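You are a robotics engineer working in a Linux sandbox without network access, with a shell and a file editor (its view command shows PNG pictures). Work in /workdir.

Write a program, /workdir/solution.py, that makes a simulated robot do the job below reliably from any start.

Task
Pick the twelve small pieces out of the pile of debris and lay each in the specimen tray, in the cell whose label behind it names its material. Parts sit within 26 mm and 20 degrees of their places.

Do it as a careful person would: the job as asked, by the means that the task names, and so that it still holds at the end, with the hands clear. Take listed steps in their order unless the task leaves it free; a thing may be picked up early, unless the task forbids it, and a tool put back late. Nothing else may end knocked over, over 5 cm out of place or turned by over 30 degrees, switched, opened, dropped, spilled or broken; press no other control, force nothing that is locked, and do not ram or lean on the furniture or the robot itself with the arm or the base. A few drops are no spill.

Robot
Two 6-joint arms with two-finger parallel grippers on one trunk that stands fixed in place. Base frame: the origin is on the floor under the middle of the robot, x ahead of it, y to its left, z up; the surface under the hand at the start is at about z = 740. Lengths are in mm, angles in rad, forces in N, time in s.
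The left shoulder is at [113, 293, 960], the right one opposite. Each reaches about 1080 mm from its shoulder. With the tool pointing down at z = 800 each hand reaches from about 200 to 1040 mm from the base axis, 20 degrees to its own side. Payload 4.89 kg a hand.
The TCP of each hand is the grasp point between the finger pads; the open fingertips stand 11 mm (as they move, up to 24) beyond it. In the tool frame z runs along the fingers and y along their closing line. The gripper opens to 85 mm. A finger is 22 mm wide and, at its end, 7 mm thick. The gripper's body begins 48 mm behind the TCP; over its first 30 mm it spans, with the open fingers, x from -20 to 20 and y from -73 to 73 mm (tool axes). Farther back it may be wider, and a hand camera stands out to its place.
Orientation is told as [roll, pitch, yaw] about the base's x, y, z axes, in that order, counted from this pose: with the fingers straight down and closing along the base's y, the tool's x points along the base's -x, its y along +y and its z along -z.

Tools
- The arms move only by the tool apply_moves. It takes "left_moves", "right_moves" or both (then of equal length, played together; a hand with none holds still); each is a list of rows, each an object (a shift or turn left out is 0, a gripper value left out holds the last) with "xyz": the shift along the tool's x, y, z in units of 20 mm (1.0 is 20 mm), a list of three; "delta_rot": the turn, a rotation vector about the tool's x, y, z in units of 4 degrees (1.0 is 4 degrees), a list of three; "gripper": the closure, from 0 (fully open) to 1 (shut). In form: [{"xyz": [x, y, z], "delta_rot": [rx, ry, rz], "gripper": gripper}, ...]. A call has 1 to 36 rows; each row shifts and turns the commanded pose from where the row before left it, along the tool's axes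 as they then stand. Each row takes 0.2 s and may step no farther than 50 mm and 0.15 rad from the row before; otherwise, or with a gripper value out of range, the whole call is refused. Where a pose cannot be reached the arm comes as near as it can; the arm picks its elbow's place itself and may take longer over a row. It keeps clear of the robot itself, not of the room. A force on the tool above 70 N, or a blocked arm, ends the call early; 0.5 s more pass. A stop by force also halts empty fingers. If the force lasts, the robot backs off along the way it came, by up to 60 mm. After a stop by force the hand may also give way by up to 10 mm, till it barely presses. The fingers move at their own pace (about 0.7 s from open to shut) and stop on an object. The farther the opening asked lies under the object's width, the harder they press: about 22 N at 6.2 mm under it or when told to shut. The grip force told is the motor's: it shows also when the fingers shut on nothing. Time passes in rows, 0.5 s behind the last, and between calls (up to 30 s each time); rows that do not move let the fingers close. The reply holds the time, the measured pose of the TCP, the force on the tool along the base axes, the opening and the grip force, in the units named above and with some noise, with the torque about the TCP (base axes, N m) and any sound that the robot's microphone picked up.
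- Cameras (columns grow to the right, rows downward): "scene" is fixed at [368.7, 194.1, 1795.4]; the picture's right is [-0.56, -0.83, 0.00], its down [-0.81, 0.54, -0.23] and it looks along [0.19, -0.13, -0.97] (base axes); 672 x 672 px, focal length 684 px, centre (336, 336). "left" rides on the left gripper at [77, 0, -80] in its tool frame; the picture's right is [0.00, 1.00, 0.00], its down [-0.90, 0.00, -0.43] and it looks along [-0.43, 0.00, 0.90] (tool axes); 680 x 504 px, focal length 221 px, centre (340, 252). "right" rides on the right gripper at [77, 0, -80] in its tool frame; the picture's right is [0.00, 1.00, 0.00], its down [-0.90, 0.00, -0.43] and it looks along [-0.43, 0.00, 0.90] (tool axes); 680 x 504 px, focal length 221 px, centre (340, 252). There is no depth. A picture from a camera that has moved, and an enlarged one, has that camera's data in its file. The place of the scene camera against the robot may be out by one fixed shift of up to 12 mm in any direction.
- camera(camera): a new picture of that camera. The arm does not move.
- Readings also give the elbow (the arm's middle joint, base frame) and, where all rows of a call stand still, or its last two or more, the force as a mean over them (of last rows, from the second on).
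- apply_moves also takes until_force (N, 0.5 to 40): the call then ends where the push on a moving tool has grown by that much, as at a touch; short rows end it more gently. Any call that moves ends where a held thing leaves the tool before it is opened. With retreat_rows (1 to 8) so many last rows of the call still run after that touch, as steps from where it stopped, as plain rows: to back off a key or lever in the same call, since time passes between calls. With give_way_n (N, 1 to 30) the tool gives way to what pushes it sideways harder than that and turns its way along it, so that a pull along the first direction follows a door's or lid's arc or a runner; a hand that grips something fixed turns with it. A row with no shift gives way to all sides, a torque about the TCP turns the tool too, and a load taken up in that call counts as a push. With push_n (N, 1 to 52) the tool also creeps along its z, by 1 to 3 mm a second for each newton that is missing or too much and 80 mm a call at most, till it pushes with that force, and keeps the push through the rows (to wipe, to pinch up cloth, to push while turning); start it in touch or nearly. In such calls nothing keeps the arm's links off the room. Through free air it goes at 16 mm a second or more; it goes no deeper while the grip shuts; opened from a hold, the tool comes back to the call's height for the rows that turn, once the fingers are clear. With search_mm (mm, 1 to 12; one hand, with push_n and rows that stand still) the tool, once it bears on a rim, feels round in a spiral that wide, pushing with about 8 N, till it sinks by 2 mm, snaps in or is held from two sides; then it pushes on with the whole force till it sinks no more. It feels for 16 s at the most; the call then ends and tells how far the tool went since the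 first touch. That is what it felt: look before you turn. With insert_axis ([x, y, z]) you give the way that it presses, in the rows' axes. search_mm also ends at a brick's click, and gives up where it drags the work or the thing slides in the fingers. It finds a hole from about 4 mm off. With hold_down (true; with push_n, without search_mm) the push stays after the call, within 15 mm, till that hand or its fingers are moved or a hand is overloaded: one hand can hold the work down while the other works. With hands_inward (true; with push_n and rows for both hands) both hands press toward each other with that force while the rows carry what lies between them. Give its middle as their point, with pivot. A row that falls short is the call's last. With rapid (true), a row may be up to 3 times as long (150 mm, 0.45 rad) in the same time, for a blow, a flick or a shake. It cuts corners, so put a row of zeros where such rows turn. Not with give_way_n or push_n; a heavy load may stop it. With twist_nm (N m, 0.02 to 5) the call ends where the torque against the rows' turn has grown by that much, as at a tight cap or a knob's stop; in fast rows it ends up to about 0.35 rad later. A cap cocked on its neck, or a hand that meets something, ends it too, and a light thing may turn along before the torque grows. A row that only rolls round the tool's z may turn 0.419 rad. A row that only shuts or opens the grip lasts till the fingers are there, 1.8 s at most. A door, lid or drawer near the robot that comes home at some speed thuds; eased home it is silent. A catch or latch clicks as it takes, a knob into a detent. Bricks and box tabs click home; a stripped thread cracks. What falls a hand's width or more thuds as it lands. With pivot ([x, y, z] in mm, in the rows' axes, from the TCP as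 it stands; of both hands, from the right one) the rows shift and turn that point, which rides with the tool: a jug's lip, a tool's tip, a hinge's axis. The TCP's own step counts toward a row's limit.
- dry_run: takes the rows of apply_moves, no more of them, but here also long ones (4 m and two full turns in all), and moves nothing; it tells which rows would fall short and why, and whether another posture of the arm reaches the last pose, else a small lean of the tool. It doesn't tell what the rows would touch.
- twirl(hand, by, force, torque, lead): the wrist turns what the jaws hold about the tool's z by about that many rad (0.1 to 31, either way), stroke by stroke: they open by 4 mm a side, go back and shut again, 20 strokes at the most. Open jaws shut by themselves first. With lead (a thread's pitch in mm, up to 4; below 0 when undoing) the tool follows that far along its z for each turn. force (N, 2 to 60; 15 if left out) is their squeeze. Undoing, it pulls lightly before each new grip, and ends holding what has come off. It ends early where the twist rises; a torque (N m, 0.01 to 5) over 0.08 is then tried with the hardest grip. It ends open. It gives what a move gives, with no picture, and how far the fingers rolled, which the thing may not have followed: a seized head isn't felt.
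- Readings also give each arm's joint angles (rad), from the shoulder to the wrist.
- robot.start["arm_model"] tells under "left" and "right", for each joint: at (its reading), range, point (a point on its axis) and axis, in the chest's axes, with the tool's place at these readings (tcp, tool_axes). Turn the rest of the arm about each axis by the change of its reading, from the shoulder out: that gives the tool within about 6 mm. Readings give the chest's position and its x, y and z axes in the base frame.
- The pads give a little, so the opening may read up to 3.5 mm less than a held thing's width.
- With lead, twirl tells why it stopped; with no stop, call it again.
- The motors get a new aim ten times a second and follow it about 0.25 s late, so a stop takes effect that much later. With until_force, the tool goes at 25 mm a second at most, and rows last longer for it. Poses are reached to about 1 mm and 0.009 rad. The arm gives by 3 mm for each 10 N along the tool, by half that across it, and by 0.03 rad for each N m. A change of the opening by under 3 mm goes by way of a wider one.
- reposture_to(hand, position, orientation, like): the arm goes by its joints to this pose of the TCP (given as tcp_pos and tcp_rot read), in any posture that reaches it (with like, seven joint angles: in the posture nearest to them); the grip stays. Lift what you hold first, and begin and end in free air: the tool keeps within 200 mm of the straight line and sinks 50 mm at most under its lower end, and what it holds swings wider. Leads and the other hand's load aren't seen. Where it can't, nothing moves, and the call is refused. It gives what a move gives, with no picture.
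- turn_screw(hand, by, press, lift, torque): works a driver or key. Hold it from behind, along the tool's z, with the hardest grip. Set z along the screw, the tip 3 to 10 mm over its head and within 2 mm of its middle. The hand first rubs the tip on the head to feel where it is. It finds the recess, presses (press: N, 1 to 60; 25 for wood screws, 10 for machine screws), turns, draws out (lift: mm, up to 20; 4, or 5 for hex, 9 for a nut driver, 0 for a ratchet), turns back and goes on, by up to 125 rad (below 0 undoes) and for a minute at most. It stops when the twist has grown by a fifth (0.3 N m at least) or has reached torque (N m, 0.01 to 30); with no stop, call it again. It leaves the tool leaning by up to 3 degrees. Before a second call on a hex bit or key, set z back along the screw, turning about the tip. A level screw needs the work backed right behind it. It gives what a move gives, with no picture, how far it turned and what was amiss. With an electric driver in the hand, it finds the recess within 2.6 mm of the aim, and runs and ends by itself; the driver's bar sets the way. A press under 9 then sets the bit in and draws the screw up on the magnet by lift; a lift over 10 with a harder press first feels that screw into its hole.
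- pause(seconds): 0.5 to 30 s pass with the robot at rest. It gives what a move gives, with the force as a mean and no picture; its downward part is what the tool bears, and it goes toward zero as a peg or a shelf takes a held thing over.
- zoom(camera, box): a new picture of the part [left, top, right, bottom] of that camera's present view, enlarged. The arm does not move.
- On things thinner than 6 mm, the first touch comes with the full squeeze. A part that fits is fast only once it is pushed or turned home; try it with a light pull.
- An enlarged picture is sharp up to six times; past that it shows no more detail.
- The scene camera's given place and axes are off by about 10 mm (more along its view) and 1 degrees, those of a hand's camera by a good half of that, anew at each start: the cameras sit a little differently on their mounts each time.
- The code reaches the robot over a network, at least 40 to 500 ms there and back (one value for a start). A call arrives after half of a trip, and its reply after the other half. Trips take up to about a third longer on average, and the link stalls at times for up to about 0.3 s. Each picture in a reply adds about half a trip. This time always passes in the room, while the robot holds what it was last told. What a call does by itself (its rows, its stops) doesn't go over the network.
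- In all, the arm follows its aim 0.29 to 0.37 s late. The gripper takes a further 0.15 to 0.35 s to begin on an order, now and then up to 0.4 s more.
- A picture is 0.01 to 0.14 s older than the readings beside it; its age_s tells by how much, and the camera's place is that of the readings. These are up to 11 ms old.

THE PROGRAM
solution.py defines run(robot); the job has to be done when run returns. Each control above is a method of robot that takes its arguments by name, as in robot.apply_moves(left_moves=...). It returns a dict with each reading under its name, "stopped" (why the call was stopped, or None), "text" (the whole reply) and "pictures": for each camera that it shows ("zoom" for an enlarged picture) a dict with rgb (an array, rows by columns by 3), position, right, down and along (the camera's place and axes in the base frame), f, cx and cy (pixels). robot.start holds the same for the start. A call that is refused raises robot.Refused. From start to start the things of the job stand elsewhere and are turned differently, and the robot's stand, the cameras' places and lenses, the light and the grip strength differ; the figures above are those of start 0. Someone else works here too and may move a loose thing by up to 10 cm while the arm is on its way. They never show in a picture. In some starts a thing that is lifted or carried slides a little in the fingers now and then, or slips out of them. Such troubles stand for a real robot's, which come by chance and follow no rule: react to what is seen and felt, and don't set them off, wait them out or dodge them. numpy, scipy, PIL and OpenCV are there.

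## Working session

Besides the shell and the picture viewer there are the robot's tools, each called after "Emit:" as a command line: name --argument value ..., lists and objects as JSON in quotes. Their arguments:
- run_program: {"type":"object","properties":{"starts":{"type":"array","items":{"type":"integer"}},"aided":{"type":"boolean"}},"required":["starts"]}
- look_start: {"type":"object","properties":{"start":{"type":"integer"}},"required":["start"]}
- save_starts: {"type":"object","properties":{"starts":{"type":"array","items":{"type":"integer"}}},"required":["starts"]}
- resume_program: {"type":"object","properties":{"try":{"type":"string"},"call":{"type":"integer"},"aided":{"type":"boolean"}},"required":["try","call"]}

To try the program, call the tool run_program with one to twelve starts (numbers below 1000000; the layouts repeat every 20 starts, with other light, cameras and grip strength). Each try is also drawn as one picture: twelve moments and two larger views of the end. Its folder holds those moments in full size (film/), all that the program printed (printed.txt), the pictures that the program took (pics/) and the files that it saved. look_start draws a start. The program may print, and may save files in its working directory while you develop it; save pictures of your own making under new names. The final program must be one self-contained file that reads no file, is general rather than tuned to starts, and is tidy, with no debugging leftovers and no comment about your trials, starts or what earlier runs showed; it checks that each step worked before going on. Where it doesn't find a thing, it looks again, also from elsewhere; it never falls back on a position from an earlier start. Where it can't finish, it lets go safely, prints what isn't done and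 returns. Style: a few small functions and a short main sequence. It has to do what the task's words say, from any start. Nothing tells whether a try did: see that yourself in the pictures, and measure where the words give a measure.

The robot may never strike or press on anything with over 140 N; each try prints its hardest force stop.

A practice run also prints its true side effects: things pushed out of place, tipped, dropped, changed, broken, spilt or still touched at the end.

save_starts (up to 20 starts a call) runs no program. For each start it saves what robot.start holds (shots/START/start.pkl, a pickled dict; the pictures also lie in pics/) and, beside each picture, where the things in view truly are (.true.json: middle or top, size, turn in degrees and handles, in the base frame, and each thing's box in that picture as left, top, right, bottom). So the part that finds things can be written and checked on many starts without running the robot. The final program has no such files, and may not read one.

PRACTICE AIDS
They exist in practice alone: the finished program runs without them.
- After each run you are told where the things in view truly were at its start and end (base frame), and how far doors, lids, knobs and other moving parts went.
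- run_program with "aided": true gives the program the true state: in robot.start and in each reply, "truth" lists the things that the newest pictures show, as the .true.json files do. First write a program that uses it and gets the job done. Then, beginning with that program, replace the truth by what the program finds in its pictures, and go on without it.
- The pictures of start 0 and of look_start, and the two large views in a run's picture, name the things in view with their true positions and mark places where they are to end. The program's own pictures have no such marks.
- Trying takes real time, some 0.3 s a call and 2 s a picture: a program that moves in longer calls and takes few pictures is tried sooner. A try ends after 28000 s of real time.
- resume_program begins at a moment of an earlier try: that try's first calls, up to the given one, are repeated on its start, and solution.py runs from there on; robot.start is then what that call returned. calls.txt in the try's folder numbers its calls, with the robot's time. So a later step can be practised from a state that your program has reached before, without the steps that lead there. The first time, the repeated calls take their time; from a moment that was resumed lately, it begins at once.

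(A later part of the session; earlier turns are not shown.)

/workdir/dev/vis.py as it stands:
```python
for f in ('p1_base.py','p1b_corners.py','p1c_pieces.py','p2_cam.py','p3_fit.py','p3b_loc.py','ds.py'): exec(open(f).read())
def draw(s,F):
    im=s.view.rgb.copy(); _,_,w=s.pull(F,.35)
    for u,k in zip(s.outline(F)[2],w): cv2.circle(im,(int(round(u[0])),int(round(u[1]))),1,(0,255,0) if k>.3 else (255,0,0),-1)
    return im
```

```bash
cd /workdir/dev; cat p4_arm.py p5_cal.py p7_plan.py p7b_hand.py
```

```text
# ---------------------------------------------------------------- the arms

TABLE = 740  # its rough height
TRAVEL = TABLE + 100  # at this height of the TCP, fingers and load clear the debris
LEAST_STRETCH, FULL_STRETCH = 190, 800  # from shoulder to wrist


def tool_pose(position, yaw=0.0, lean=(0, 0, 0)):
    return pose(position) @ turn(lean) @ turn(yaw * Z) @ pose(axes=DOWN)


def raised(tool):
    return pose(max(0, TRAVEL - tool[2, 3]) * Z) @ tool


def closure(opening):
    return float(np.clip(1 - opening / 85, 0, 1))


class Arm:
    """One arm with its gripper and its camera."""

    def __init__(self, robot, side):
        self.robot, self.side, self.sign = robot, side, 1 if side == "left" else -1
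        self.base, self.reading = np.array([60, 420 * self.sign, 960]), robot.start
        self.camera, self.holding = Camera(robot, side, self.tool), False

    @property
    def tool(self):
        axes = Rotation.from_euler("xyz", self.reading[self.side + "_tcp_rot"]).as_matrix()
        return pose(self.reading[self.side + "_tcp_pos"], axes @ DOWN)

    @property
    def opening(self):
        return self.reading[self.side + "_grip_width"]

    def posture(self, tools):
        """For tool poses: the arm's stretch, the last joint's twist, the heading, the wrist's joints."""
        wrist = tools[..., :3, 3] - 242 * tools[..., :3, 2]
        x, y, _ = np.moveaxis(wrist - self.base, -1, 0)
        heading = np.arctan2(y, x) + self.sign * np.arcsin(np.minimum(1, 134 / np.hypot(x, y)))
        across = np.stack([-np.sin(heading), np.cos(heading), 0 * heading], -1)
        back = unit(np.cross(across, tools[..., :3, 2]))
        joints = np.stack([wrist, wrist + 100 * back, wrist + 100 * back + 134 * self.sign * across], -2)
        twist = np.arctan2((tools[..., :3, 1] * back).sum(-1), (tools[..., :3, 0] * back).sum(-1))
        return np.linalg.norm(joints[..., 2, :] - self.base, axis=-1), twist, heading, joints

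    def coordinates(self, tool):
        """Position, yaw and lean of a tool pose; the yaw counts on as the last joint does."""
        lean = unit(np.cross(tool[:3, 2], Z)) * (np.pi - tilt(tool))
        upright = turn(-lean) @ tool
        _, twist, heading, _ = self.posture(tool)
        yaw = np.arctan2(-upright[0, 1], upright[1, 1])
        return np.r_[tool[:3, 3], yaw + 2 * np.pi * round((heading + twist - yaw) / (2 * np.pi)), lean]

    def play(self, rows, **guard):
        """Runs rows; tells whether they ran to the end without being stopped."""
        for first in range(0, len(rows), 36):
            self.reading = self.robot.apply_moves(**{self.side + "_moves": rows[first:first + 36]}, **guard)
            if self.reading["stopped"]:
                return False
        return True

    def move(self, *goals, step=45, opening=None, **guard):
        """Goes through the tool poses, by at most step mm a row; tells whether it got there."""
        rows, here = [], self.tool
        for goal in goals:
            start, end = self.coordinates(here), self.coordinates(goal)
            count = int(max(distance(here, goal) / step, np.linalg.norm((end - start)[3:]) / 0.12)) + 1
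            for c in np.linspace(start, end, count + 1)[1:]:
                shift = np.linalg.inv(here) @ tool_pose(c[:3], c[3], c[4:])
                spin = Rotation.from_matrix(shift[:3, :3]).as_rotvec() / (4 * DEG)
                rows.append({"xyz": list(shift[:3, 3] / 20), "delta_rot": list(spin)})
                here = here @ shift
        if opening is not None:
            rows[0]["gripper"] = closure(opening)
        return self.play(rows + 2 * [{"xyz": [0, 0, 0]}], **guard) and distance(self.tool, here) < 8

    def feel(self, goal):
        """Goes slowly toward a pose until something touches; gives how far short of it that was."""
        start = self.tool
        if self.move(goal, step=5, until_force=5):
            return 0
        return distance(start, goal) - distance(start, self.tool)

    def grip(self):
        self.play([{"gripper": 1.0}])
        self.holding = True

    def release(self):
        """Opens just enough to let go, and rises."""
        self.play([{"gripper": closure(self.opening + 6)}])
        self.holding = False
        self.move(self.tool @ pose(-30 * Z), raised(self.tool @ pose(-30 * Z)), step=15)

    def park(self):
        aside = tool_pose([380, 560 * self.sign, 1130])
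        if distance(self.tool, aside) > 30:
            self.move(raised(self.tool), aside)

    def viewpoint(self, middle, offset, yaw=0.0, lean=(0, 0, 0)):
        """The tool pose that has a point at an offset in its frame, leant out or in as far as need be."""
        outward = unit(np.cross(middle - self.base, Z))
        tools = np.array([tool_pose(middle, yaw, lean + extra * outward) @ pose(np.negative(offset))
                          for extra in sorted(span(0.75, 0.125), key=abs)])
        stretch = self.posture(tools)[0]
        return tools[np.maximum(np.maximum(stretch - FULL_STRETCH, LEAST_STRETCH + 40 - stretch), 0).argmin()]

    def view(self, middle, half, *viewpoint):
        self.move(self.viewpoint(middle, *viewpoint), opening=85)
        return self.camera.look(middle, half, self.tool)
# ---------------------------------------------------------------- calibrating a hand camera

CALIBRATION_VIEWS = [((40, -80, 160), 0, (0, 0, 0)), ((90, 80, 160), 0, (0, 0, 0)),
                     ((50, 0, 170), 1.1, (0.35, -0.15, 0)), ((50, 0, 130), -1.1, (-0.35, -0.15, 0)),
                     ((20, 0, 180), 0, (0, -0.35, 0))]


def shared_features(pictures, middle):
    """For each pair of pictures, the rays to features that both show, in the cameras' own axes."""
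    sift, features = cv2.SIFT_create(2500, enable_precise_upscale=True), []
    for picture in pictures:
        flat = picture.redrawn(middle, 170, 0.6)
        shown = cv2.erode(np.uint8(flat.rgb.all(2)), np.ones((9, 9)))
        points, marks = sift.detectAndCompute(cv2.cvtColor(flat.rgb, cv2.COLOR_RGB2GRAY), shown)
        pixels = cv2.KeyPoint_convert(points)
        features.append((picture.frame, pixels, marks, flat.rays(pixels) @ picture.frame[:3, :3]))
    for (a, pixels_a, marks_a, rays_a), (b, pixels_b, marks_b, rays_b) in combinations(features, 2):
        near = np.uint8(cdist(pixels_a, pixels_b) < 75)
        pairs = [m[0] for m in cv2.BFMatcher().knnMatch(marks_a, marks_b, 2, mask=near)
                 if len(m) == 2 and m[0].distance < 0.7 * m[1].distance]
        yield a, rays_a[[m.queryIdx for m in pairs]], b, rays_b[[m.trainIdx for m in pairs]]


def fit_mount(pictures, middle):
    """The correction of the camera's place that makes the rays to shared features meet."""
    pairs = list(shared_features(pictures, middle))

    def misses(x):
        mount, gaps = pose(x[:3]) @ turn(x[3:] / 300), []
        for a, rays_a, b, rays_b in pairs:
            a, b = a @ mount, b @ mount
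            u, v, base = rays_a @ a[:3, :3].T, rays_b @ b[:3, :3].T, (b - a)[:3, 3]
            gaps.append(250 * np.cross(u, v) @ base
                        / np.linalg.norm(np.c_[np.cross(u, base), np.cross(v, base)], axis=1))
        return np.concatenate(gaps)

    x = np.zeros(6)
    for scale in (3, 0.3):
        x = least_squares(misses, x, loss="cauchy", f_scale=scale).x
    return pose(x[:3]) @ turn(x[3:] / 300)


def calibrate(arm, rough):
    """Corrects a hand camera's place; gives the tray's pose as it then sees it, and a picture of it."""
    middle = carry(rough, [70, 130 * arm.sign, -TRAY_HEIGHT])
    pictures = [arm.view(middle, 120, *view) for view in CALIBRATION_VIEWS]
    correction, grey = fit_mount(pictures, middle), table_grey(pictures, rough)
    arm.camera.mount, arm.camera.grey = arm.camera.mount @ correction, grey
    whole = arm.view(rough[:3, 3], 190, (50, -40 * arm.sign, 190))
    arm.park()
    pictures = [whole, *(picture.remounted(correction, grey) for picture in pictures)]
    guesses = [spot_tray(whole, rough @ pose(height * Z), 280, span(3, 1) * DEG) for height in span(18, 6)]
    return fit_tray(pictures, guesses), whole
# ---------------------------------------------------------------- planning a move

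# Points on the outside of the hand; a finger's count across it, out from its pad and on from its tip.
FINGER = np.r_[grid(span(11, 5.5), [0, 3.5, 7], [0]), grid([-11, 11], [0, 11.5], [-6.5, -15, -25])]
BODY = np.r_[grid([-20, 20], [-73, 73], [-48]), grid([-40, 105], [-40, 40], [-75])]
WIDEST_IN_CELL = 41  # a wider grip leaves the fingers no room to open in a cell
LEAST_DEPTH = -2.5  # how far beyond a piece's middle the fingertips must at least reach

Grips = namedtuple("Grips", "frames widths gaps depths costs")
Move = namedtuple("Move", "arm start end rest width gap depth")


def fingertip(opening):
    """How far the fingertips stand beyond the TCP."""
    return 24 - ((opening - 15) / 19.4) ** 2


def grips_on(shape):
    """The ways to grip a piece; one that is shallow, cramped or on a second-best hold costs more."""
    ways = []
    for rank, hold in enumerate(shape.holds):
        across, along, _ = carry(np.linalg.inv(hold), shape.points).T
        width = np.ptp(along[abs(across) < 11])
        for pitch, yaw, shallow, gap in product(ANGLES, (0, np.pi), (0, 2.5, 5, 8, 11, 14), (12, 6)):
            depth = -shape.bottom(SAME) - 4 - shallow
            frame = hold @ turn(pitch * Y) @ tool_pose((fingertip(width) - depth) * Z, yaw)
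            if depth > LEAST_DEPTH:
                ways.append((frame, width, gap, depth, rank + (shallow / 6) ** 2 + (12 - gap) / 12))
    return Grips(*map(np.array, zip(*ways)))


def efforts(arms, tray, grips, openings, rest, support):
    """How awkward each grip is for each arm with the piece in a pose; infinite where it cannot be done."""
    costs = np.full((len(arms), len(openings)), np.inf)
    lean = np.pi - tilt(rest @ grips.frames)
    usable = lean < 62 * DEG
    tools, lean = rest @ grips.frames[usable], lean[usable]
    finger = FINGER + (np.outer(openings / 2, Y) + np.outer(fingertip(grips.widths), Z))[usable, None]
    hand = np.hstack([finger, finger * [1, -1, 1], np.tile(BODY, (len(tools), 1, 1))])
    hand = hand @ tools[:, :3, :3].transpose(0, 2, 1) + tools[:, None, :3, 3]
    table = tray[2, 3] - TRAY_HEIGHT
    room = hand[..., 2] - np.maximum(table + tray_heights(tray, hand), support)
    free = (room.min(1) > 2) & (room[:, -len(BODY):].min(1) > 18)
    body = hand[:, -len(BODY):, 2].min(1)
    for row, arm in zip(costs, arms):
        stretch, twist, _, joints = arm.posture(tools)
        height = np.minimum(body, joints[..., 2].min(1) - 65) - table
        strain = np.maximum([(stretch - 740) / 45, (300 - stretch) / 60, (60 - height) / 25], 0)
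        able = free & (stretch < FULL_STRETCH) & (stretch > LEAST_STRETCH) & (abs(twist) < 2.9) & (height > 18)
        row[usable] = np.where(able, 1.5 * lean ** 2 + 0.05 * twist ** 2 + (strain ** 2).sum(0), np.inf)
    return costs


def plan(arms, tray, shape, start, home, spots, failed):
    """The first move on the easiest way to the cell, which may lead over free spots on the table."""
    grips, table = grips_on(shape), tray[2, 3] - TRAY_HEIGHT
    picks = start @ shape.symmetries
    goals = [pose(shift) @ home @ same for shift in (0 * Z, *level(CIRCLE[::6], 0) * 3) for same in shape.symmetries]
    stops = [pose(spot - shape.bottom(lie) * Z) @ yaw @ lie
             for spot in spots for yaw in YAWS[::2] for lie in (turn(roll * X) for roll in ANGLES[::6])]
    wide = grips.widths + grips.gaps
    at_pick = np.array([efforts(arms, tray, grips, wide, pick, shape.bottom(start)) for pick in picks])
    at_rest = np.array([efforts(arms, tray, grips, grips.widths, goal, table) + distance(goal, home) / 10
                        + np.where(grips.widths > WIDEST_IN_CELL, np.inf, 0) for goal in goals]
                       + [efforts(arms, tray, grips, wide, stop, table) for stop in stops])
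    for tool in failed:
        tools = picks[:, None, None] @ grips.frames
        at_pick += 3 * ((abs(tools[..., :3, 1] @ tool[:3, 1]) > 0.9) & (tools[..., :3, 2] @ tool[:3, 2] > 0.9))
    onward = np.r_[np.zeros(len(goals)), np.full(len(stops), np.inf)]
    for _ in range(4):
        carrying = (at_rest + onward[:, None, None]).min(0) + grips.costs
        onward[len(goals):] = 2.5 + (at_rest[len(goals):] + carrying).min((1, 2))
    totals = at_pick + carrying
    pick, arm, k = np.unravel_index(totals.argmin(), totals.shape)
    rest = (goals + stops)[(at_rest[:, arm, k] + onward).argmin()]
    return totals.min(), Move(arms[arm], picks[pick] @ grips.frames[k], rest @ grips.frames[k], rest,
                              grips.widths[k], grips.gaps[k], grips.depths[k])
# ---------------------------------------------------------------- picking and placing


def pick(arm, move):
    """Closes the fingers on a piece; gives how far short of the plan they are, or None if it failed."""
    short = arm.feel(move.start)
    if short:
        arm.move(arm.tool @ pose(-Z))
        short += 1
    if move.depth - short < LEAST_DEPTH - 1:
        return None
    arm.grip()
    return short if abs(arm.opening - move.width) < 6.5 else None


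def bring(arm, end):
    """Carries the held piece and lowers it until it rests; tells whether it stayed in the fingers."""
    width = arm.opening

    def held():
        return arm.opening > width - 8

    for goal, step in ((raised(arm.tool), 15), (raised(end), 30)):
        if not arm.move(goal, step=step) and not held():
            return False
    for shift in (0, 6, -6, 12, -12, 0):  # a piece that slid in the fingers may land on a wall
        aim = pose(shift * unit(np.cross(end[:3, 1], Z))) @ end
        if shift or arm.tool[2, 3] < TRAVEL - 10:
            arm.move(pose(8 * Z) @ arm.tool, pose((arm.tool[2, 3] + 8 - aim[2, 3]) * Z) @ aim, step=8)
        if not arm.feel(pose(4 * Z) @ aim):
            arm.move(pose(-5 * Z) @ aim, step=1.5, until_force=3)
        if not held() or arm.tool[2, 3] - aim[2, 3] < 11:
            break
    return held()
```

```bash
cd /workdir/dev; cat p8_job.py devtail.py spy.py res.py
```

```text
# ---------------------------------------------------------------- the job

AHEAD = pose([600, 0, TABLE + TRAY_HEIGHT])  # the middle of the area in which the tray is sought
STRETCHES = grid([55], [-480, -160, 160, 480], [14 - TRAY_HEIGHT])  # of the table, in the tray's frame
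CLOSE_VIEWS = [[((77, -60, 90), 0), ((45, 70, 90), 0)], [((70, -50, 80), 0.9), ((70, 50, 80), -0.9)]]
DOUBTFUL, LIKELY, SURE = 0.36, 0.46, 0.5  # shares of a piece's edges that the pictures bear out


class Trouble(Exception):
    """Something that keeps the job from going on."""


class Job:
    """What is known of the table, and the steps that bring each piece to its cell."""

    def __init__(self, robot):
        self.arms, self.scene = [Arm(robot, side) for side in ("left", "right")], Camera(robot, "scene")
        self.tray, self.table = None, TABLE
        self.homes, self.poses, self.spots, self.done = {}, {}, [], set()

    def clear(self, but=None):
        for arm in self.arms:
            if arm is not but:
                arm.park()

    def arm_for(self, place):
        """The arm that reaches a place best, with the other one out of its way."""
        arm = min(self.arms, key=lambda arm: abs(np.linalg.norm(arm.base - place) - 580))
        self.clear(but=arm)
        return arm

    def find_tray(self):
        """Locates the tray, over again until both hand cameras agree on it, and reads its labels."""
        self.clear()
        for _ in range(3):
            wide = self.scene.look(AHEAD[:3, 3], 700)
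            rough = spot_tray(wide, AHEAD, 600, span(88, 2) * DEG)
            (left, right), pictures = zip(*(calibrate(arm, rough) for arm in self.arms))
            if distance(left, right) < 4 and angle_between(left, right) < DEG:
                break
        else:
            raise Trouble("the tray was not found")
        self.tray = pose((left + right)[:3, 3] / 2, left[:3, :3])
        self.table = self.tray[2, 3] - TRAY_HEIGHT
        self.scene.grey = table_grey([wide], rough)
        seen = fit_tray([self.scene.look(rough[:3, 3], 250)], [rough])
        self.scene.mount = np.linalg.inv(wide.frame) @ self.tray @ np.linalg.inv(seen) @ wide.frame
        for name, floor in read_labels(pictures, self.tray).items():
            self.homes[name] = floor @ pose(-PIECES[name].bottom(SAME) * Z)

    def from_above(self, places):
        self.clear()
        return [self.scene.look(place, 290) for place in places]

    def from_the_hands(self, places):
        return [self.arm_for(place).view(place, 250, (0, 0, 300)) for place in places]

    def inspect(self, name, place, expected=None):
        """Looks at a place from close by, twice if in doubt; notes the piece's pose if it is there."""
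        shape, arm = PIECES[name], self.arm_for(place)
        for views, enough in zip(CLOSE_VIEWS, (SURE, LIKELY)):
            pictures = [arm.view(place, 65, *view) for view in views]
            share, frame = locate(shape, pictures, place, self.table, expected)
            place = frame[:3, 3]
            if share < DOUBTFUL or any(np.linalg.norm(place - other) < 15 for other in self.others(name)):
                break
            if share > enough:
                self.poses[name] = frame
                return True
        return False

    def others(self, name):
        return [frame[:3, 3] for other, frame in self.poses.items() if other != name]

    def find(self, name):
        """Looks for a piece where it should be, then all over the table, from above and from the hands."""
        expected = self.poses.pop(name, None)
        if expected is not None and self.inspect(name, expected[:3, 3], expected):
            return True
        stretches, ruled_out = carry(self.tray, STRETCHES), self.others(name)
        for survey in (self.from_above, self.from_above, self.from_the_hands) * 2:
            for place in leads(PIECES[name], survey(stretches), stretches, ruled_out)[:2]:
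                if self.inspect(name, place):
                    return True
                ruled_out.append(place)
        return False

    def is_home(self, name):
        frame, home = self.poses[name], self.homes[name]
        return (distance(frame, home) < 20 and abs(frame[2, 3] - home[2, 3]) < 5
                and PIECES[name].misturn(frame, home) < 12 * DEG)

    def choose_move(self, name, failed):
        """The move to the cell or, if that is awkward, to a spot where a piece has lain flat before."""
        shape, frame = PIECES[name], self.poses[name]
        under = np.r_[frame[:2, 3], self.table]
        if (shape.bottom(frame) < self.table + 3 and abs(frame[2, :3]).max() > 0.99
                and not tray_heights(self.tray, under + 40 * level(CIRCLE, 0)).any()):
            self.spots.append(under)
        free = [spot for spot in self.spots if all(np.linalg.norm(spot - other) > 58 for other in self.others(name))]
        for spots, bearable in (([], 4), (free, np.inf)):
            cost, move = plan(self.arms, self.tray, shape, frame, self.homes[name], spots, failed)
            if cost < bearable:
                return move
        return None

    def still_there(self, name, arm):
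        frame = self.poses[name]
        picture = arm.camera.look(frame[:3, 3], 45, arm.tool)
        share, seen = settle([Sight(picture, PIECES[name], frame[:3, 3], 40, 0.2)], frame, FINE)
        return share > DOUBTFUL and distance(seen, frame) < 5

    def fetch(self, name, move, failed):
        """Picks a piece up, carries it and lays it down; stops at the first step that goes wrong."""
        arm, hover = move.arm, move.start @ pose(-70 * Z)
        self.clear(but=arm)
        reached = arm.move(raised(arm.tool), raised(hover), hover, opening=move.width + move.gap)
        if reached and not self.still_there(name, arm):
            return
        short = pick(arm, move) if reached else None
        if short is None:
            failed.append(move.start)
        elif bring(arm, move.end @ pose(-short * Z)):
            self.poses[name] = move.rest
        else:
            self.poses[name] = pose(np.r_[arm.tool[:2, 3], self.table + 15], self.poses[name][:3, :3])
        arm.release()

    def sort(self, name):
        """Brings a piece to its cell and sees it lie there; tells whether it had to be handled."""
        self.done.discard(name)
        failed = []
        for attempt in range(8):
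            if not self.find(name):
                return True
            if self.is_home(name):
                self.done.add(name)
                return attempt > 0
            move = self.choose_move(name, failed)
            if move is None:
                break
            self.fetch(name, move, failed)
        return True

    def finish(self):
        """Lays down whatever is still held, takes the hands away and tells what is not done."""
        for arm in self.arms:
            if arm.holding:
                arm.feel(pose((self.table + 20 - arm.tool[2, 3]) * Z) @ arm.tool)
                arm.release()
        self.clear()
        missing = [name for name in PIECES if name not in self.done]
        print("Not in their cells: " + ", ".join(missing) if missing else "All twelve pieces lie in their cells.")


def run(robot):
    job = Job(robot)
    try:
        job.find_tray()
        for _ in range(4):
            if not any([job.sort(name) for name in PIECES]):
                break
    except (Trouble, robot.Refused) as reason:
        print("Stopped early:", reason)
    finally:
        job.finish()


# ---- development only
np.set_printoptions(precision=1,suppress=True,linewidth=200)
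_run=run
def _d(F): return '%s yaw %.0f tilt %.0f'%(F[:3,3],np.arctan2(F[1,0],F[0,0])/DEG,tilt(F)/DEG)
def run(robot):
    S=Spy(robot); g=globals(); t0=time.time(); job=[]
    def wrap(o,n,show):
        f=g[n] if o is None else getattr(o,n)
        def w(*a,**k):
            t=time.process_time(); r=f(*a,**k); S.say('##',n,show(a,r),'%.1fs'%(time.process_time()-t)); return r
        if o is None: g[n]=w
        else: setattr(o,n,w)
    nm=lambda s:[k for k,v in PIECES.items() if v is s][0]
    wrap(None,'locate',lambda a,r:'%s at %s exp %s -> %.2f %s'%(nm(a[0]),a[2],a[4] is not None,r[0],_d(r[1])))
    wrap(None,'leads',lambda a,r:'%s %s'%(nm(a[0]),np.reshape(r,(-1,3))[:4,:2].round().tolist()))
    wrap(None,'plan',lambda a,r:'%s spots %d cost %.1f %s lean %.0f/%.0f w %.1f gap %d d %.1f start %s end %s'%(nm(a[2]),len(a[5]),r[0],r[1].arm.side,180-tilt(r[1].start)/DEG,180-tilt(r[1].end)/DEG,r[1].width,r[1].gap,r[1].depth,r[1].start[:3,3],r[1].end[:3,3]))
    wrap(None,'fit_tray',lambda a,r:_d(r)); wrap(None,'pick',lambda a,r:'%s w %.1f/%.1f err %s'%(r,a[0].opening,a[1].width,(a[0].tool-a[1].start)[:3,3]))
    wrap(None,'bring',lambda a,r:'%s w %.1f err %s'%(r,a[0].opening,(a[0].tool-a[1])[:3,3]))
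    wrap(Job,'still_there',lambda a,r:'%s %s'%(a[1],r)); wrap(Job,'sort',lambda a,r:'%s handled %s done %s'%(a[1],r,a[1] in a[0].done))
    wrap(Job,'find_tray',lambda a,r:job.append(a[0]))
    _settle=g['settle']
    def settle(s,F,sl,*a):
        r=_settle(s,F,sl,*a)
        if len(s)==1 and sl is FINE: S.say('## hover %.2f %.1f'%(r[0],distance(F,r[1])))
        return r
    g['settle']=settle
    try: _run(S)
    finally:
        S.say('## wall',time.time()-t0); j=job[0] if job else None
        S.save(**(dict(tray=j.tray,poses=j.poses,cams={c.name:(c.mount,c.grey) for c in(j.scene,*(a.camera for a in j.arms))}) if j else {}))
# ---- development only: records every call and picture
import pickle,time
class Spy:
    def __init__(s,r): s.r=r; s.start=r.start; s.Refused=r.Refused; s.pics=[]; s.tag=('x',); s.truth={}; s.out=open('log.txt','w'); s.n=0; s.note(r.start)
    def note(s,r):
        for t in r.get('truth') or []: s.truth[t['name']]=t
    def say(s,*a): print(*a,file=s.out,flush=True)
    def __getattr__(s,name):
        def call(**kw):
            r=getattr(s.r,name)(**kw); s.note(r); s.n+=1
            if name in('zoom','camera'):
                c=dict(next(iter(r['pictures'].values()))); c['png']=cv2.imencode('.png',c.pop('rgb'))[1]
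                s.pics.append(dict(c,tag=s.tag,cam=kw['camera'],truth=r.get('truth'),n=s.n)); s.say(s.n,'pic',len(s.pics)-1,kw,s.tag)
            else:
                h='left' if 'left_moves' in kw or kw.get('hand')=='left' else 'right'
                s.say(s.n,name,h,len(kw.get(h+'_moves',[])),{k:v for k,v in kw.items() if 'moves' not in k},'t',r['t'],r[h+'_tcp_pos'],r[h+'_tcp_rot'],'F',r[h+'_ft_force'],'w',r[h+'_grip_width'],r[h+'_grasp_force'],r['stopped'],[l for l in r['text'].split('\n') if 'sound' in l or 'short' in l])
            return r
        return call
    def save(s,**kw): pickle.dump(dict(pics=s.pics,truth=s.truth,**kw),open('data.pkl','wb'))
# prints the decisions of a run
import sys,glob
for d in sorted(glob.glob('../runs/%s*'%sys.argv[1])):
    print('=====',d)
    for l in open(d+'/log.txt'):
        if l.startswith('##'): print(l[3:].rstrip()[:170])
```

View /workdir/start0/pics/000_scene.png

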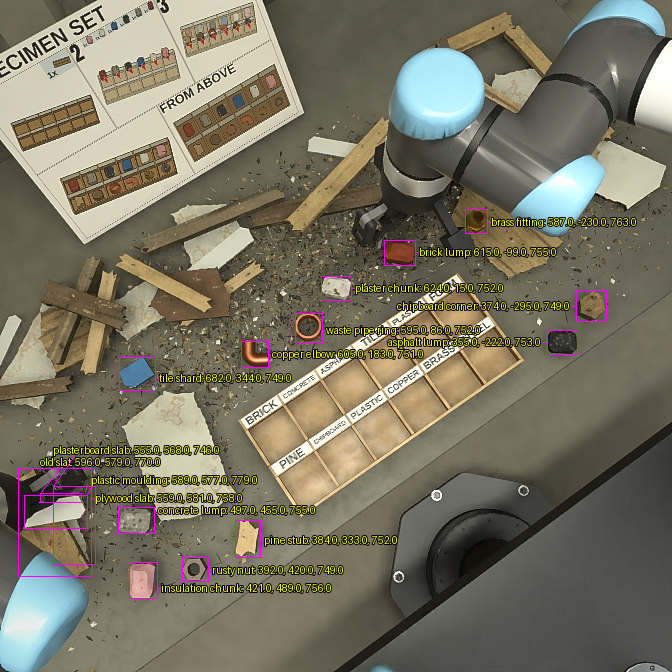

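```bash
cd /workdir; ls runs; ls runs/011_start0 | head -20; cat dev/t_plan.py; cat dev/util.py; cat dev/exp3.py; nproc
```

```text
002_start0
003_start0
004_start0
005_start10
005_start19
005_start2
005_start4
005_start6
005_start9
006_start21
006_start22
006_start23
006_start27
006_start29
006_start30
006_start35
006_start38
007_start0
008_start20
009_start20
010_start0
010_start2
011_start0
011_start2
012_start2
calls.txt
data.pkl
film
film.png
log.txt
pics
printed.txt
solution.py
exec(open('vis.py').read())
for f in ('p6_tray.py','p4_arm.py','p7_plan.py'): exec(open(f).read())
import json
class R: start={}
arms=[Arm(R,s) for s in('left','right')]
np.set_printoptions(precision=0,suppress=True,linewidth=170)
for s in map(int,sys.argv[1:]):
    T={}
    for f in glob.glob(f'../shots/{s}/pics/*.true.json'):
        for t in json.load(open(f))['things']: T[t['name']]=t
    st=pickle.load(open(f'../shots/{s}/start.pkl','rb'))
    r=spot_tray(Picture.from_reply(st['pictures']['scene']),np.array([600,0,764.]),600)
    tray=pose(np.r_[(r[:2,3]/50).round()*50,764]); out=[]; t0=time.time()
    P={N2L[n]:true_pose(T[n]) for n in NAMES}
    spots=[np.r_[P[N2L[n]][:2,3],740] for n in NAMES if T[n]['tilt']==0 and T[n]['foot_top_z'][0]<742]
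    for k,l in enumerate(LAB):
        sh=PIECES[l]; A=P[l]
        if s==2 and l=='PINE': A=A@turn(X*np.pi/2)
        home=tray@pose(CELLS[k]-sh.bottom(SAME)*Z)
        c,m=plan(arms,tray,sh,A,home,[],[])
        o='%.1f'%c
        if c>3.5:
            c2,m=plan(arms,tray,sh,A,home,spots,[]); o+='>%s %.1f'%(l,c2)
        if c>1.5: o+='(%s %d/%d w%d d%d)'%(m.arm.side[0],180-tilt(m.start)/DEG,180-tilt(m.end)/DEG,m.width,m.depth)+str(np.array([*m.arm.posture(m.start)[:2],*m.arm.posture(m.end)[:2]])*[1,57,1,57])+str(m.start[:3,3])+str(m.rest[:3,3])+'\n'
        out.append(o)
    print(s,r[:2,3],*out,'%.0fs'%(time.time()-t0),flush=True)
import pickle,cv2,numpy as np
def load(p):
    d=pickle.load(open(p,'rb'))
    for c in d['pics']:
        c['rgb']=cv2.imdecode(c.pop('png'),1)
    return d
def sheet(ims,cols,path,size=None):
    ims=[cv2.resize(i,size,interpolation=cv2.INTER_AREA) if size else i for i in ims]
    while len(ims)%cols: ims.append(np.zeros_like(ims[0]))
    cv2.imwrite(path,np.vstack([np.hstack(ims[i:i+cols]) for i in range(0,len(ims),cols)])[:,:,::-1])

def run(robot):
    arms=[Arm(robot,s) for s in('left','right')]
    for a in arms: a.park()
    out=open('log.txt','w')
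    def dry(a,goals):
        rows=[];here=a.tool
        for g in goals:
            sh=np.linalg.inv(here)@g; rows.append({'xyz':list(sh[:3,3]/20),'delta_rot':list(Rotation.from_matrix(sh[:3,:3]).as_rotvec()/(4*DEG))}); here=g
        return robot.dry_run(**{a.side+'_moves':rows})
    a=arms[0]
    r=dry(a,[tool_pose([450,200,840])]); print({k:v for k,v in r.items() if not k.startswith(('left','right','chest'))})
    r=dry(a,[tool_pose([450,200,840]),tool_pose([300,-300,840])]); print({k:v for k,v in r.items() if not k.startswith(('left','right','chest'))})
    res=[]
    for a in arms:
      for x in (200,240,280,320,360,400):
        line=''
        for y in range(-560,641,80):
            line+=' '
            for yaw in (0,2,-2):
                T=lambda x,y,z,w=yaw:tool_pose([x,y*a.sign,z],w+np.arctan2(y*a.sign-a.base[1],x-60)*0)
                t=dry(a,[T(480,(y+560)/2,900,0),T(420,y,860,yaw/2),T(x,y,840),T(x,y,770)])['text']
                k='o' if 'other arm' in t else 'b' if 'body' in t else 'i' if 'itself' in t else '?' if 'short by' in t else '.'
                line+=k; res.append(t) if k=='?' else 0
        print(a.side,x,line,file=out)
    print(*{t[:200] for t in res[::9]},sep='\n',file=out)
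2
```

```bash
cd /workdir; cat runs/012_start2/printed.txt | cut -c1-900; cat runs/012_start2/log.txt | cut -c1-260; grep -n "gripper\|release" -i runs/011_start0/calls.txt | head -5; head -5 runs/011_start0/calls.txt; grep "## wall" runs/011*/log.txt
```

```text
{'stopped': None, 'text': 'every row is in reach', 'every row is in reach': '', 'truth': [{'name': 'brick lump', 'centre': [464.0, -372.0, 764.0], 'size': [49.0, 32.0, 30.0], 'yaw': 89.0, 'tilt': 0, 'foot_top_z': [749.0, 779.0]}, {'name': 'concrete lump', 'centre': [516.0, 331.0, 762.0], 'size': [46.0, 35.0, 30.0], 'yaw': 22.0, 'tilt': 22, 'foot_top_z': [738.0, 785.0]}, {'name': 'asphalt lump', 'centre': [306.0, -401.0, 753.0], 'size': [43.0, 34.0, 26.0], 'yaw': -65.0, 'tilt': 0, 'foot_top_z': [740.0, 766.0]}, {'name': 'tile shard', 'centre': [515.0, 90.0, 749.0], 'size': [46.0, 34.0, 18.0], 'yaw': -69.0, 'tilt': 0, 'foot_top_z': [740.0, 758.0]}, {'name': 'plaster chunk', 'centre': [499.0, -72.0, 752.0], 'size': [44.0, 32.0, 23.0], 'yaw': -113.0, 'tilt': 0, 'foot_top_z': [740.0, 763.0]}, {'name': 'insulation chunk', 'centre': [308.0, 402.0, 756.0], 'size': [48.0, 37.0, 32.0], 'yaw': -102
{'stopped': None, 'text': 'left hand would fall short: row 2 (row 2: the arm would meet the other arm; short by 45.0 mm and 0.0 rad; no clear posture reaches the last pose from here; it does with the tool turned by [-0.524, 0.0, 0.0] rad about the base axes)', 'truth': [{'name': 'brick lump', 'centre': [464.0, -372.0, 764.0], 'size': [49.0, 32.0, 30.0], 'yaw': 89.0, 'tilt': 0, 'foot_top_z': [749.0, 779.0]}, {'name': 'concrete lump', 'centre': [516.0, 331.0, 762.0], 'size': [46.0, 35.0, 30.0], 'yaw': 22.0, 'tilt': 22, 'foot_top_z': [738.0, 785.0]}, {'name': 'asphalt lump', 'centre': [306.0, -401.0, 753.0], 'size': [43.0, 34.0,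 26.0], 'yaw': -65.0, 'tilt': 0, 'foot_top_z': [740.0, 766.0]}, {'name': 'tile shard', 'centre': [515.0, 90.0, 749.0], 'size': [46.0, 34.0, 18.0], 'yaw': -69.0, 'tilt': 0, 'foot_top_z': [740.0, 758.0]}, {'name': 'plaster chunk', 'centre': [499.0, -72.0, 752.0], 'size
left 200  ??? ??? ooo ooo ooo .?b .bb .bb .bb .bb bbb bbb bbb bbb bb? bb?
left 240  ??? ??? ooo ooo ooo ... ... ... ... ... bbb bbb bbb bbb bb? ..?
left 280  ??? ??? o?o ooo o.. ... ... ... ... ... ... bbb bbb bbb bb? ..?
left 320  ??? ??? o?o o.. ... ... ... ... ... ... ... ... bbb bbb ... ..?
left 360  ??? ??? ... ... ... ... ... ... ... ... ... ... ... ... ... ...
left 400  ??? ??? ... ... ... ... ... ... ... ... ... ... ... ... ... ...
right 200  ??? ??? ooo ooo ooo .b? .bb .bb .bb .bb bbb bbb bbb bbb b?b b?b
right 240  ??? ??? ooo ooo ooo ... ... ... ... ... bbb bbb bbb bbb b?b .?.
right 280  ??? ??? oo? ooo o.o ... ... ... ... ... ... bbb bbb bbb b?b .?.
right 320  ??? ??? oo? o.. ... ... ... ... ... ... ... ... bbb bbb ... .?.
right 360  ??? ??? ... ... ... ... ... ... ... ... ... ... ... ... ... ...
right 400  ??? ??? ... ... ... ... ... ... ... ... ... ... ... ... ... ...
left hand would fall short: row 2, 3, 4 (row 2: joint 3 at its end (1 is at the shoulder); short by 148.0 mm and 0.262 rad; no clear posture reaches the last pose from here)
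right hand would fall short: row 2, 3, 4 (row 2: joint 3 at its end (1 is at the shoulder); short by 148.0 mm and 0.0 rad; no clear posture reaches the last pose from here)
left hand would fall short: row 2, 3, 4 (row 2: joint 3 at its end (1 is at the shoulder); short by 148.0 mm and 0.0 rad; no clear posture reaches the last pose from here)
right hand would fall short: row 3, 4 (row 3: joint 6 at its end (1 is at the shoulder); short by 58.0 mm and 0.262 rad; another posture of the arm reaches the last pose)
left hand would fall short: row 2, 3, 4 (row 2: joint 3 at its end (1 is at the shoulder); short by 62.0 mm and 0.105 rad; no clear posture reaches the last pose from here; it does with the tool turne
right hand would fall short: row 2, 3, 4 (row 2: joint 3 at its end (1 is at the shoulder); short by 148.0 mm and 0.262 rad; no clear posture reaches the last pose from here)
right hand would fall short: row 2, 3, 4 (row 2: joint 3 at its end (1 is at the shoulder); short by 61.0 mm and 0.105 rad; no clear posture reaches the last pose from here; it does with the tool turn
1 2.6 s apply_moves
2 6.9 s apply_moves
3 7.3 s zoom
4 12.9 s apply_moves
5 13.2 s zoom
runs/011_start0/log.txt:## wall 1111.6184504032135
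runs/011_start2/log.txt:## wall 2909.5976135730743
```

```bash
cd /workdir/dev; cat vis.py | head -30; python res.py 011_start0 | grep -E "^(plan|pick|bring|hover)" | cut -c1-150 | head -50
```

```text
for f in ('p1_base.py','p1b_corners.py','p1c_pieces.py','p2_cam.py','p3_fit.py','p3b_loc.py','ds.py'): exec(open(f).read())
def draw(s,F):
    im=s.view.rgb.copy(); _,_,w=s.pull(F,.35)
    for u,k in zip(s.outline(F)[2],w): cv2.circle(im,(int(round(u[0])),int(round(u[1]))),1,(0,255,0) if k>.3 else (255,0,0),-1)
    return im
plan BRICK spots 0 cost 0.2 left lean 1/0 w 31.8 gap 12 d 11.0 start [615.  -99.3 767.4] end [483.4 217.8 775.2] 0.1s
hover 0.65 0.3
pick 0 w 31.8/31.8 err [ 0.8  0.3 -0.8] 0.0s
bring True w 31.8 err [ 1.3  0.4 -0.4] 0.0s
plan CONCRETE spots 0 cost 0.3 left lean 0/0 w 34.7 gap 12 d 11.0 start [496.8 454.9 766.3] end [483.5 150.8 774.9] 0.1s
hover 0.65 0.5
pick 0 w 34.8/34.7 err [-0.4 -1.8  0.3] 0.0s
bring True w 34.8 err [ 0.2  0.5 -0.2] 0.0s
plan ASPHALT spots 0 cost 0.1 left lean 0/0 w 34.0 gap 12 d 9.0 start [ 354.9 -222.2  767.5] end [483.5  83.8 775. ] 0.1s
hover 0.59 0.7
pick 0 w 33.9/34.0 err [ 1.   0.3 -1.7] 0.0s
bring True w 33.9 err [0.7 1.  5.4] 0.0s
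plan TILE spots 0 cost 0.1 left lean 1/0 w 33.6 gap 12 d 5.0 start [682.1 343.8 766.3] end [483.5  16.8 775. ] 0.1s
hover 0.71 0.6
pick 0 w 34.1/33.6 err [-0.3 -0.4  0.8] 0.0s
bring True w 34.1 err [-0.9 -0.2  6.2] 0.0s
plan PLASTER spots 0 cost 0.0 right lean 1/0 w 31.5 gap 12 d 7.5 start [623.6  14.9 767.3] end [483.6 -50.2 775.2] 0.1s
hover 0.70 0.3
pick 0 w 31.4/31.5 err [ 0.3 -0.2 -1.4] 0.0s
bring True w 31.4 err [-0.3 -1.6  6. ] 0.0s
plan FOAM spots 0 cost 0.6 left lean 15/15 w 36.3 gap 12 d 9.5 start [423.4 486.7 768.8] end [ 480.2 -117.2  776.8] 0.1s
hover 0.57 0.7
pick 0 w 35.7/36.3 err [ 0.3 -0.1  0.7] 0.0s
bring True w 35.7 err [ 0.  -1.   5.4] 0.0s
plan PINE spots 0 cost 0.2 right lean 0/0 w 26.8 gap 12 d 8.0 start [383.9 333.  767.5] end [401.4 217.7 775.6] 0.1s
hover 0.67 0.4
pick 0 w 27.7/26.8 err [0.3 0.9 0.4] 0.0s
bring True w 27.7 err [-0.4 -0.1  1.4] 0.0s
plan CHIPBOARD spots 0 cost 0.4 left lean 1/0 w 36.4 gap 12 d 5.5 start [ 374.2 -294.8  767.1] end [401.5 150.7 774.7] 0.1s
hover 0.59 0.5
pick 0 w 37.6/36.4 err [1.4 0.3 0.5] 0.0s
bring True w 37.6 err [-0.7 -0.8  6.3] 0.0s
plan PLASTIC spots 0 cost 0.0 right lean 0/0 w 40.0 gap 12 d 8.0 start [594.8  86.5 766.8] end [401.5  83.7 774.3] 1.3s
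hover 0.73 0.7
pick 0 w 38.9/40.0 err [-2.3  0.5 -0.6] 0.0s
bring True w 38.9 err [ 0.   0.2 -0.4] 0.0s
plan COPPER spots 0 cost 0.4 left lean 0/0 w 22.0 gap 12 d 7.0 start [590.4 170.1 768.2] end [407.5  32.7 775.8] 0.1s
hover 0.63 1.4
pick 0 w 22.2/22.0 err [-0.6  0.8 -0.9] 0.0s
bring True w 22.2 err [ 0.4  0.3 -0.2] 0.0s
plan BRASS spots 0 cost 0.0 left lean 0/0 w 34.6 gap 12 d 10.0 start [ 587.3 -229.6  776.2] end [401.6 -50.3 774.9] 0.3s
hover 0.79 0.6
pick 0 w 30.4/34.6 err [-0.   0.1  0.2] 0.0s
bring True w 30.4 err [ 1.4 -2.   3.3] 0.0s
plan STEEL spots 0 cost 0.4 left lean 15/15 w 30.0 gap 12 d 2.5 start [397.2 420.  769. ] end [ 406.3 -120.   777.1] 0.3s
hover 0.77 1.4
pick 0 w 30.1/30.0 err [ 1.4 -0.8  0.1] 0.0s
bring True w 30.1 err [ 2.   0.7 -0.2] 0.0s
```

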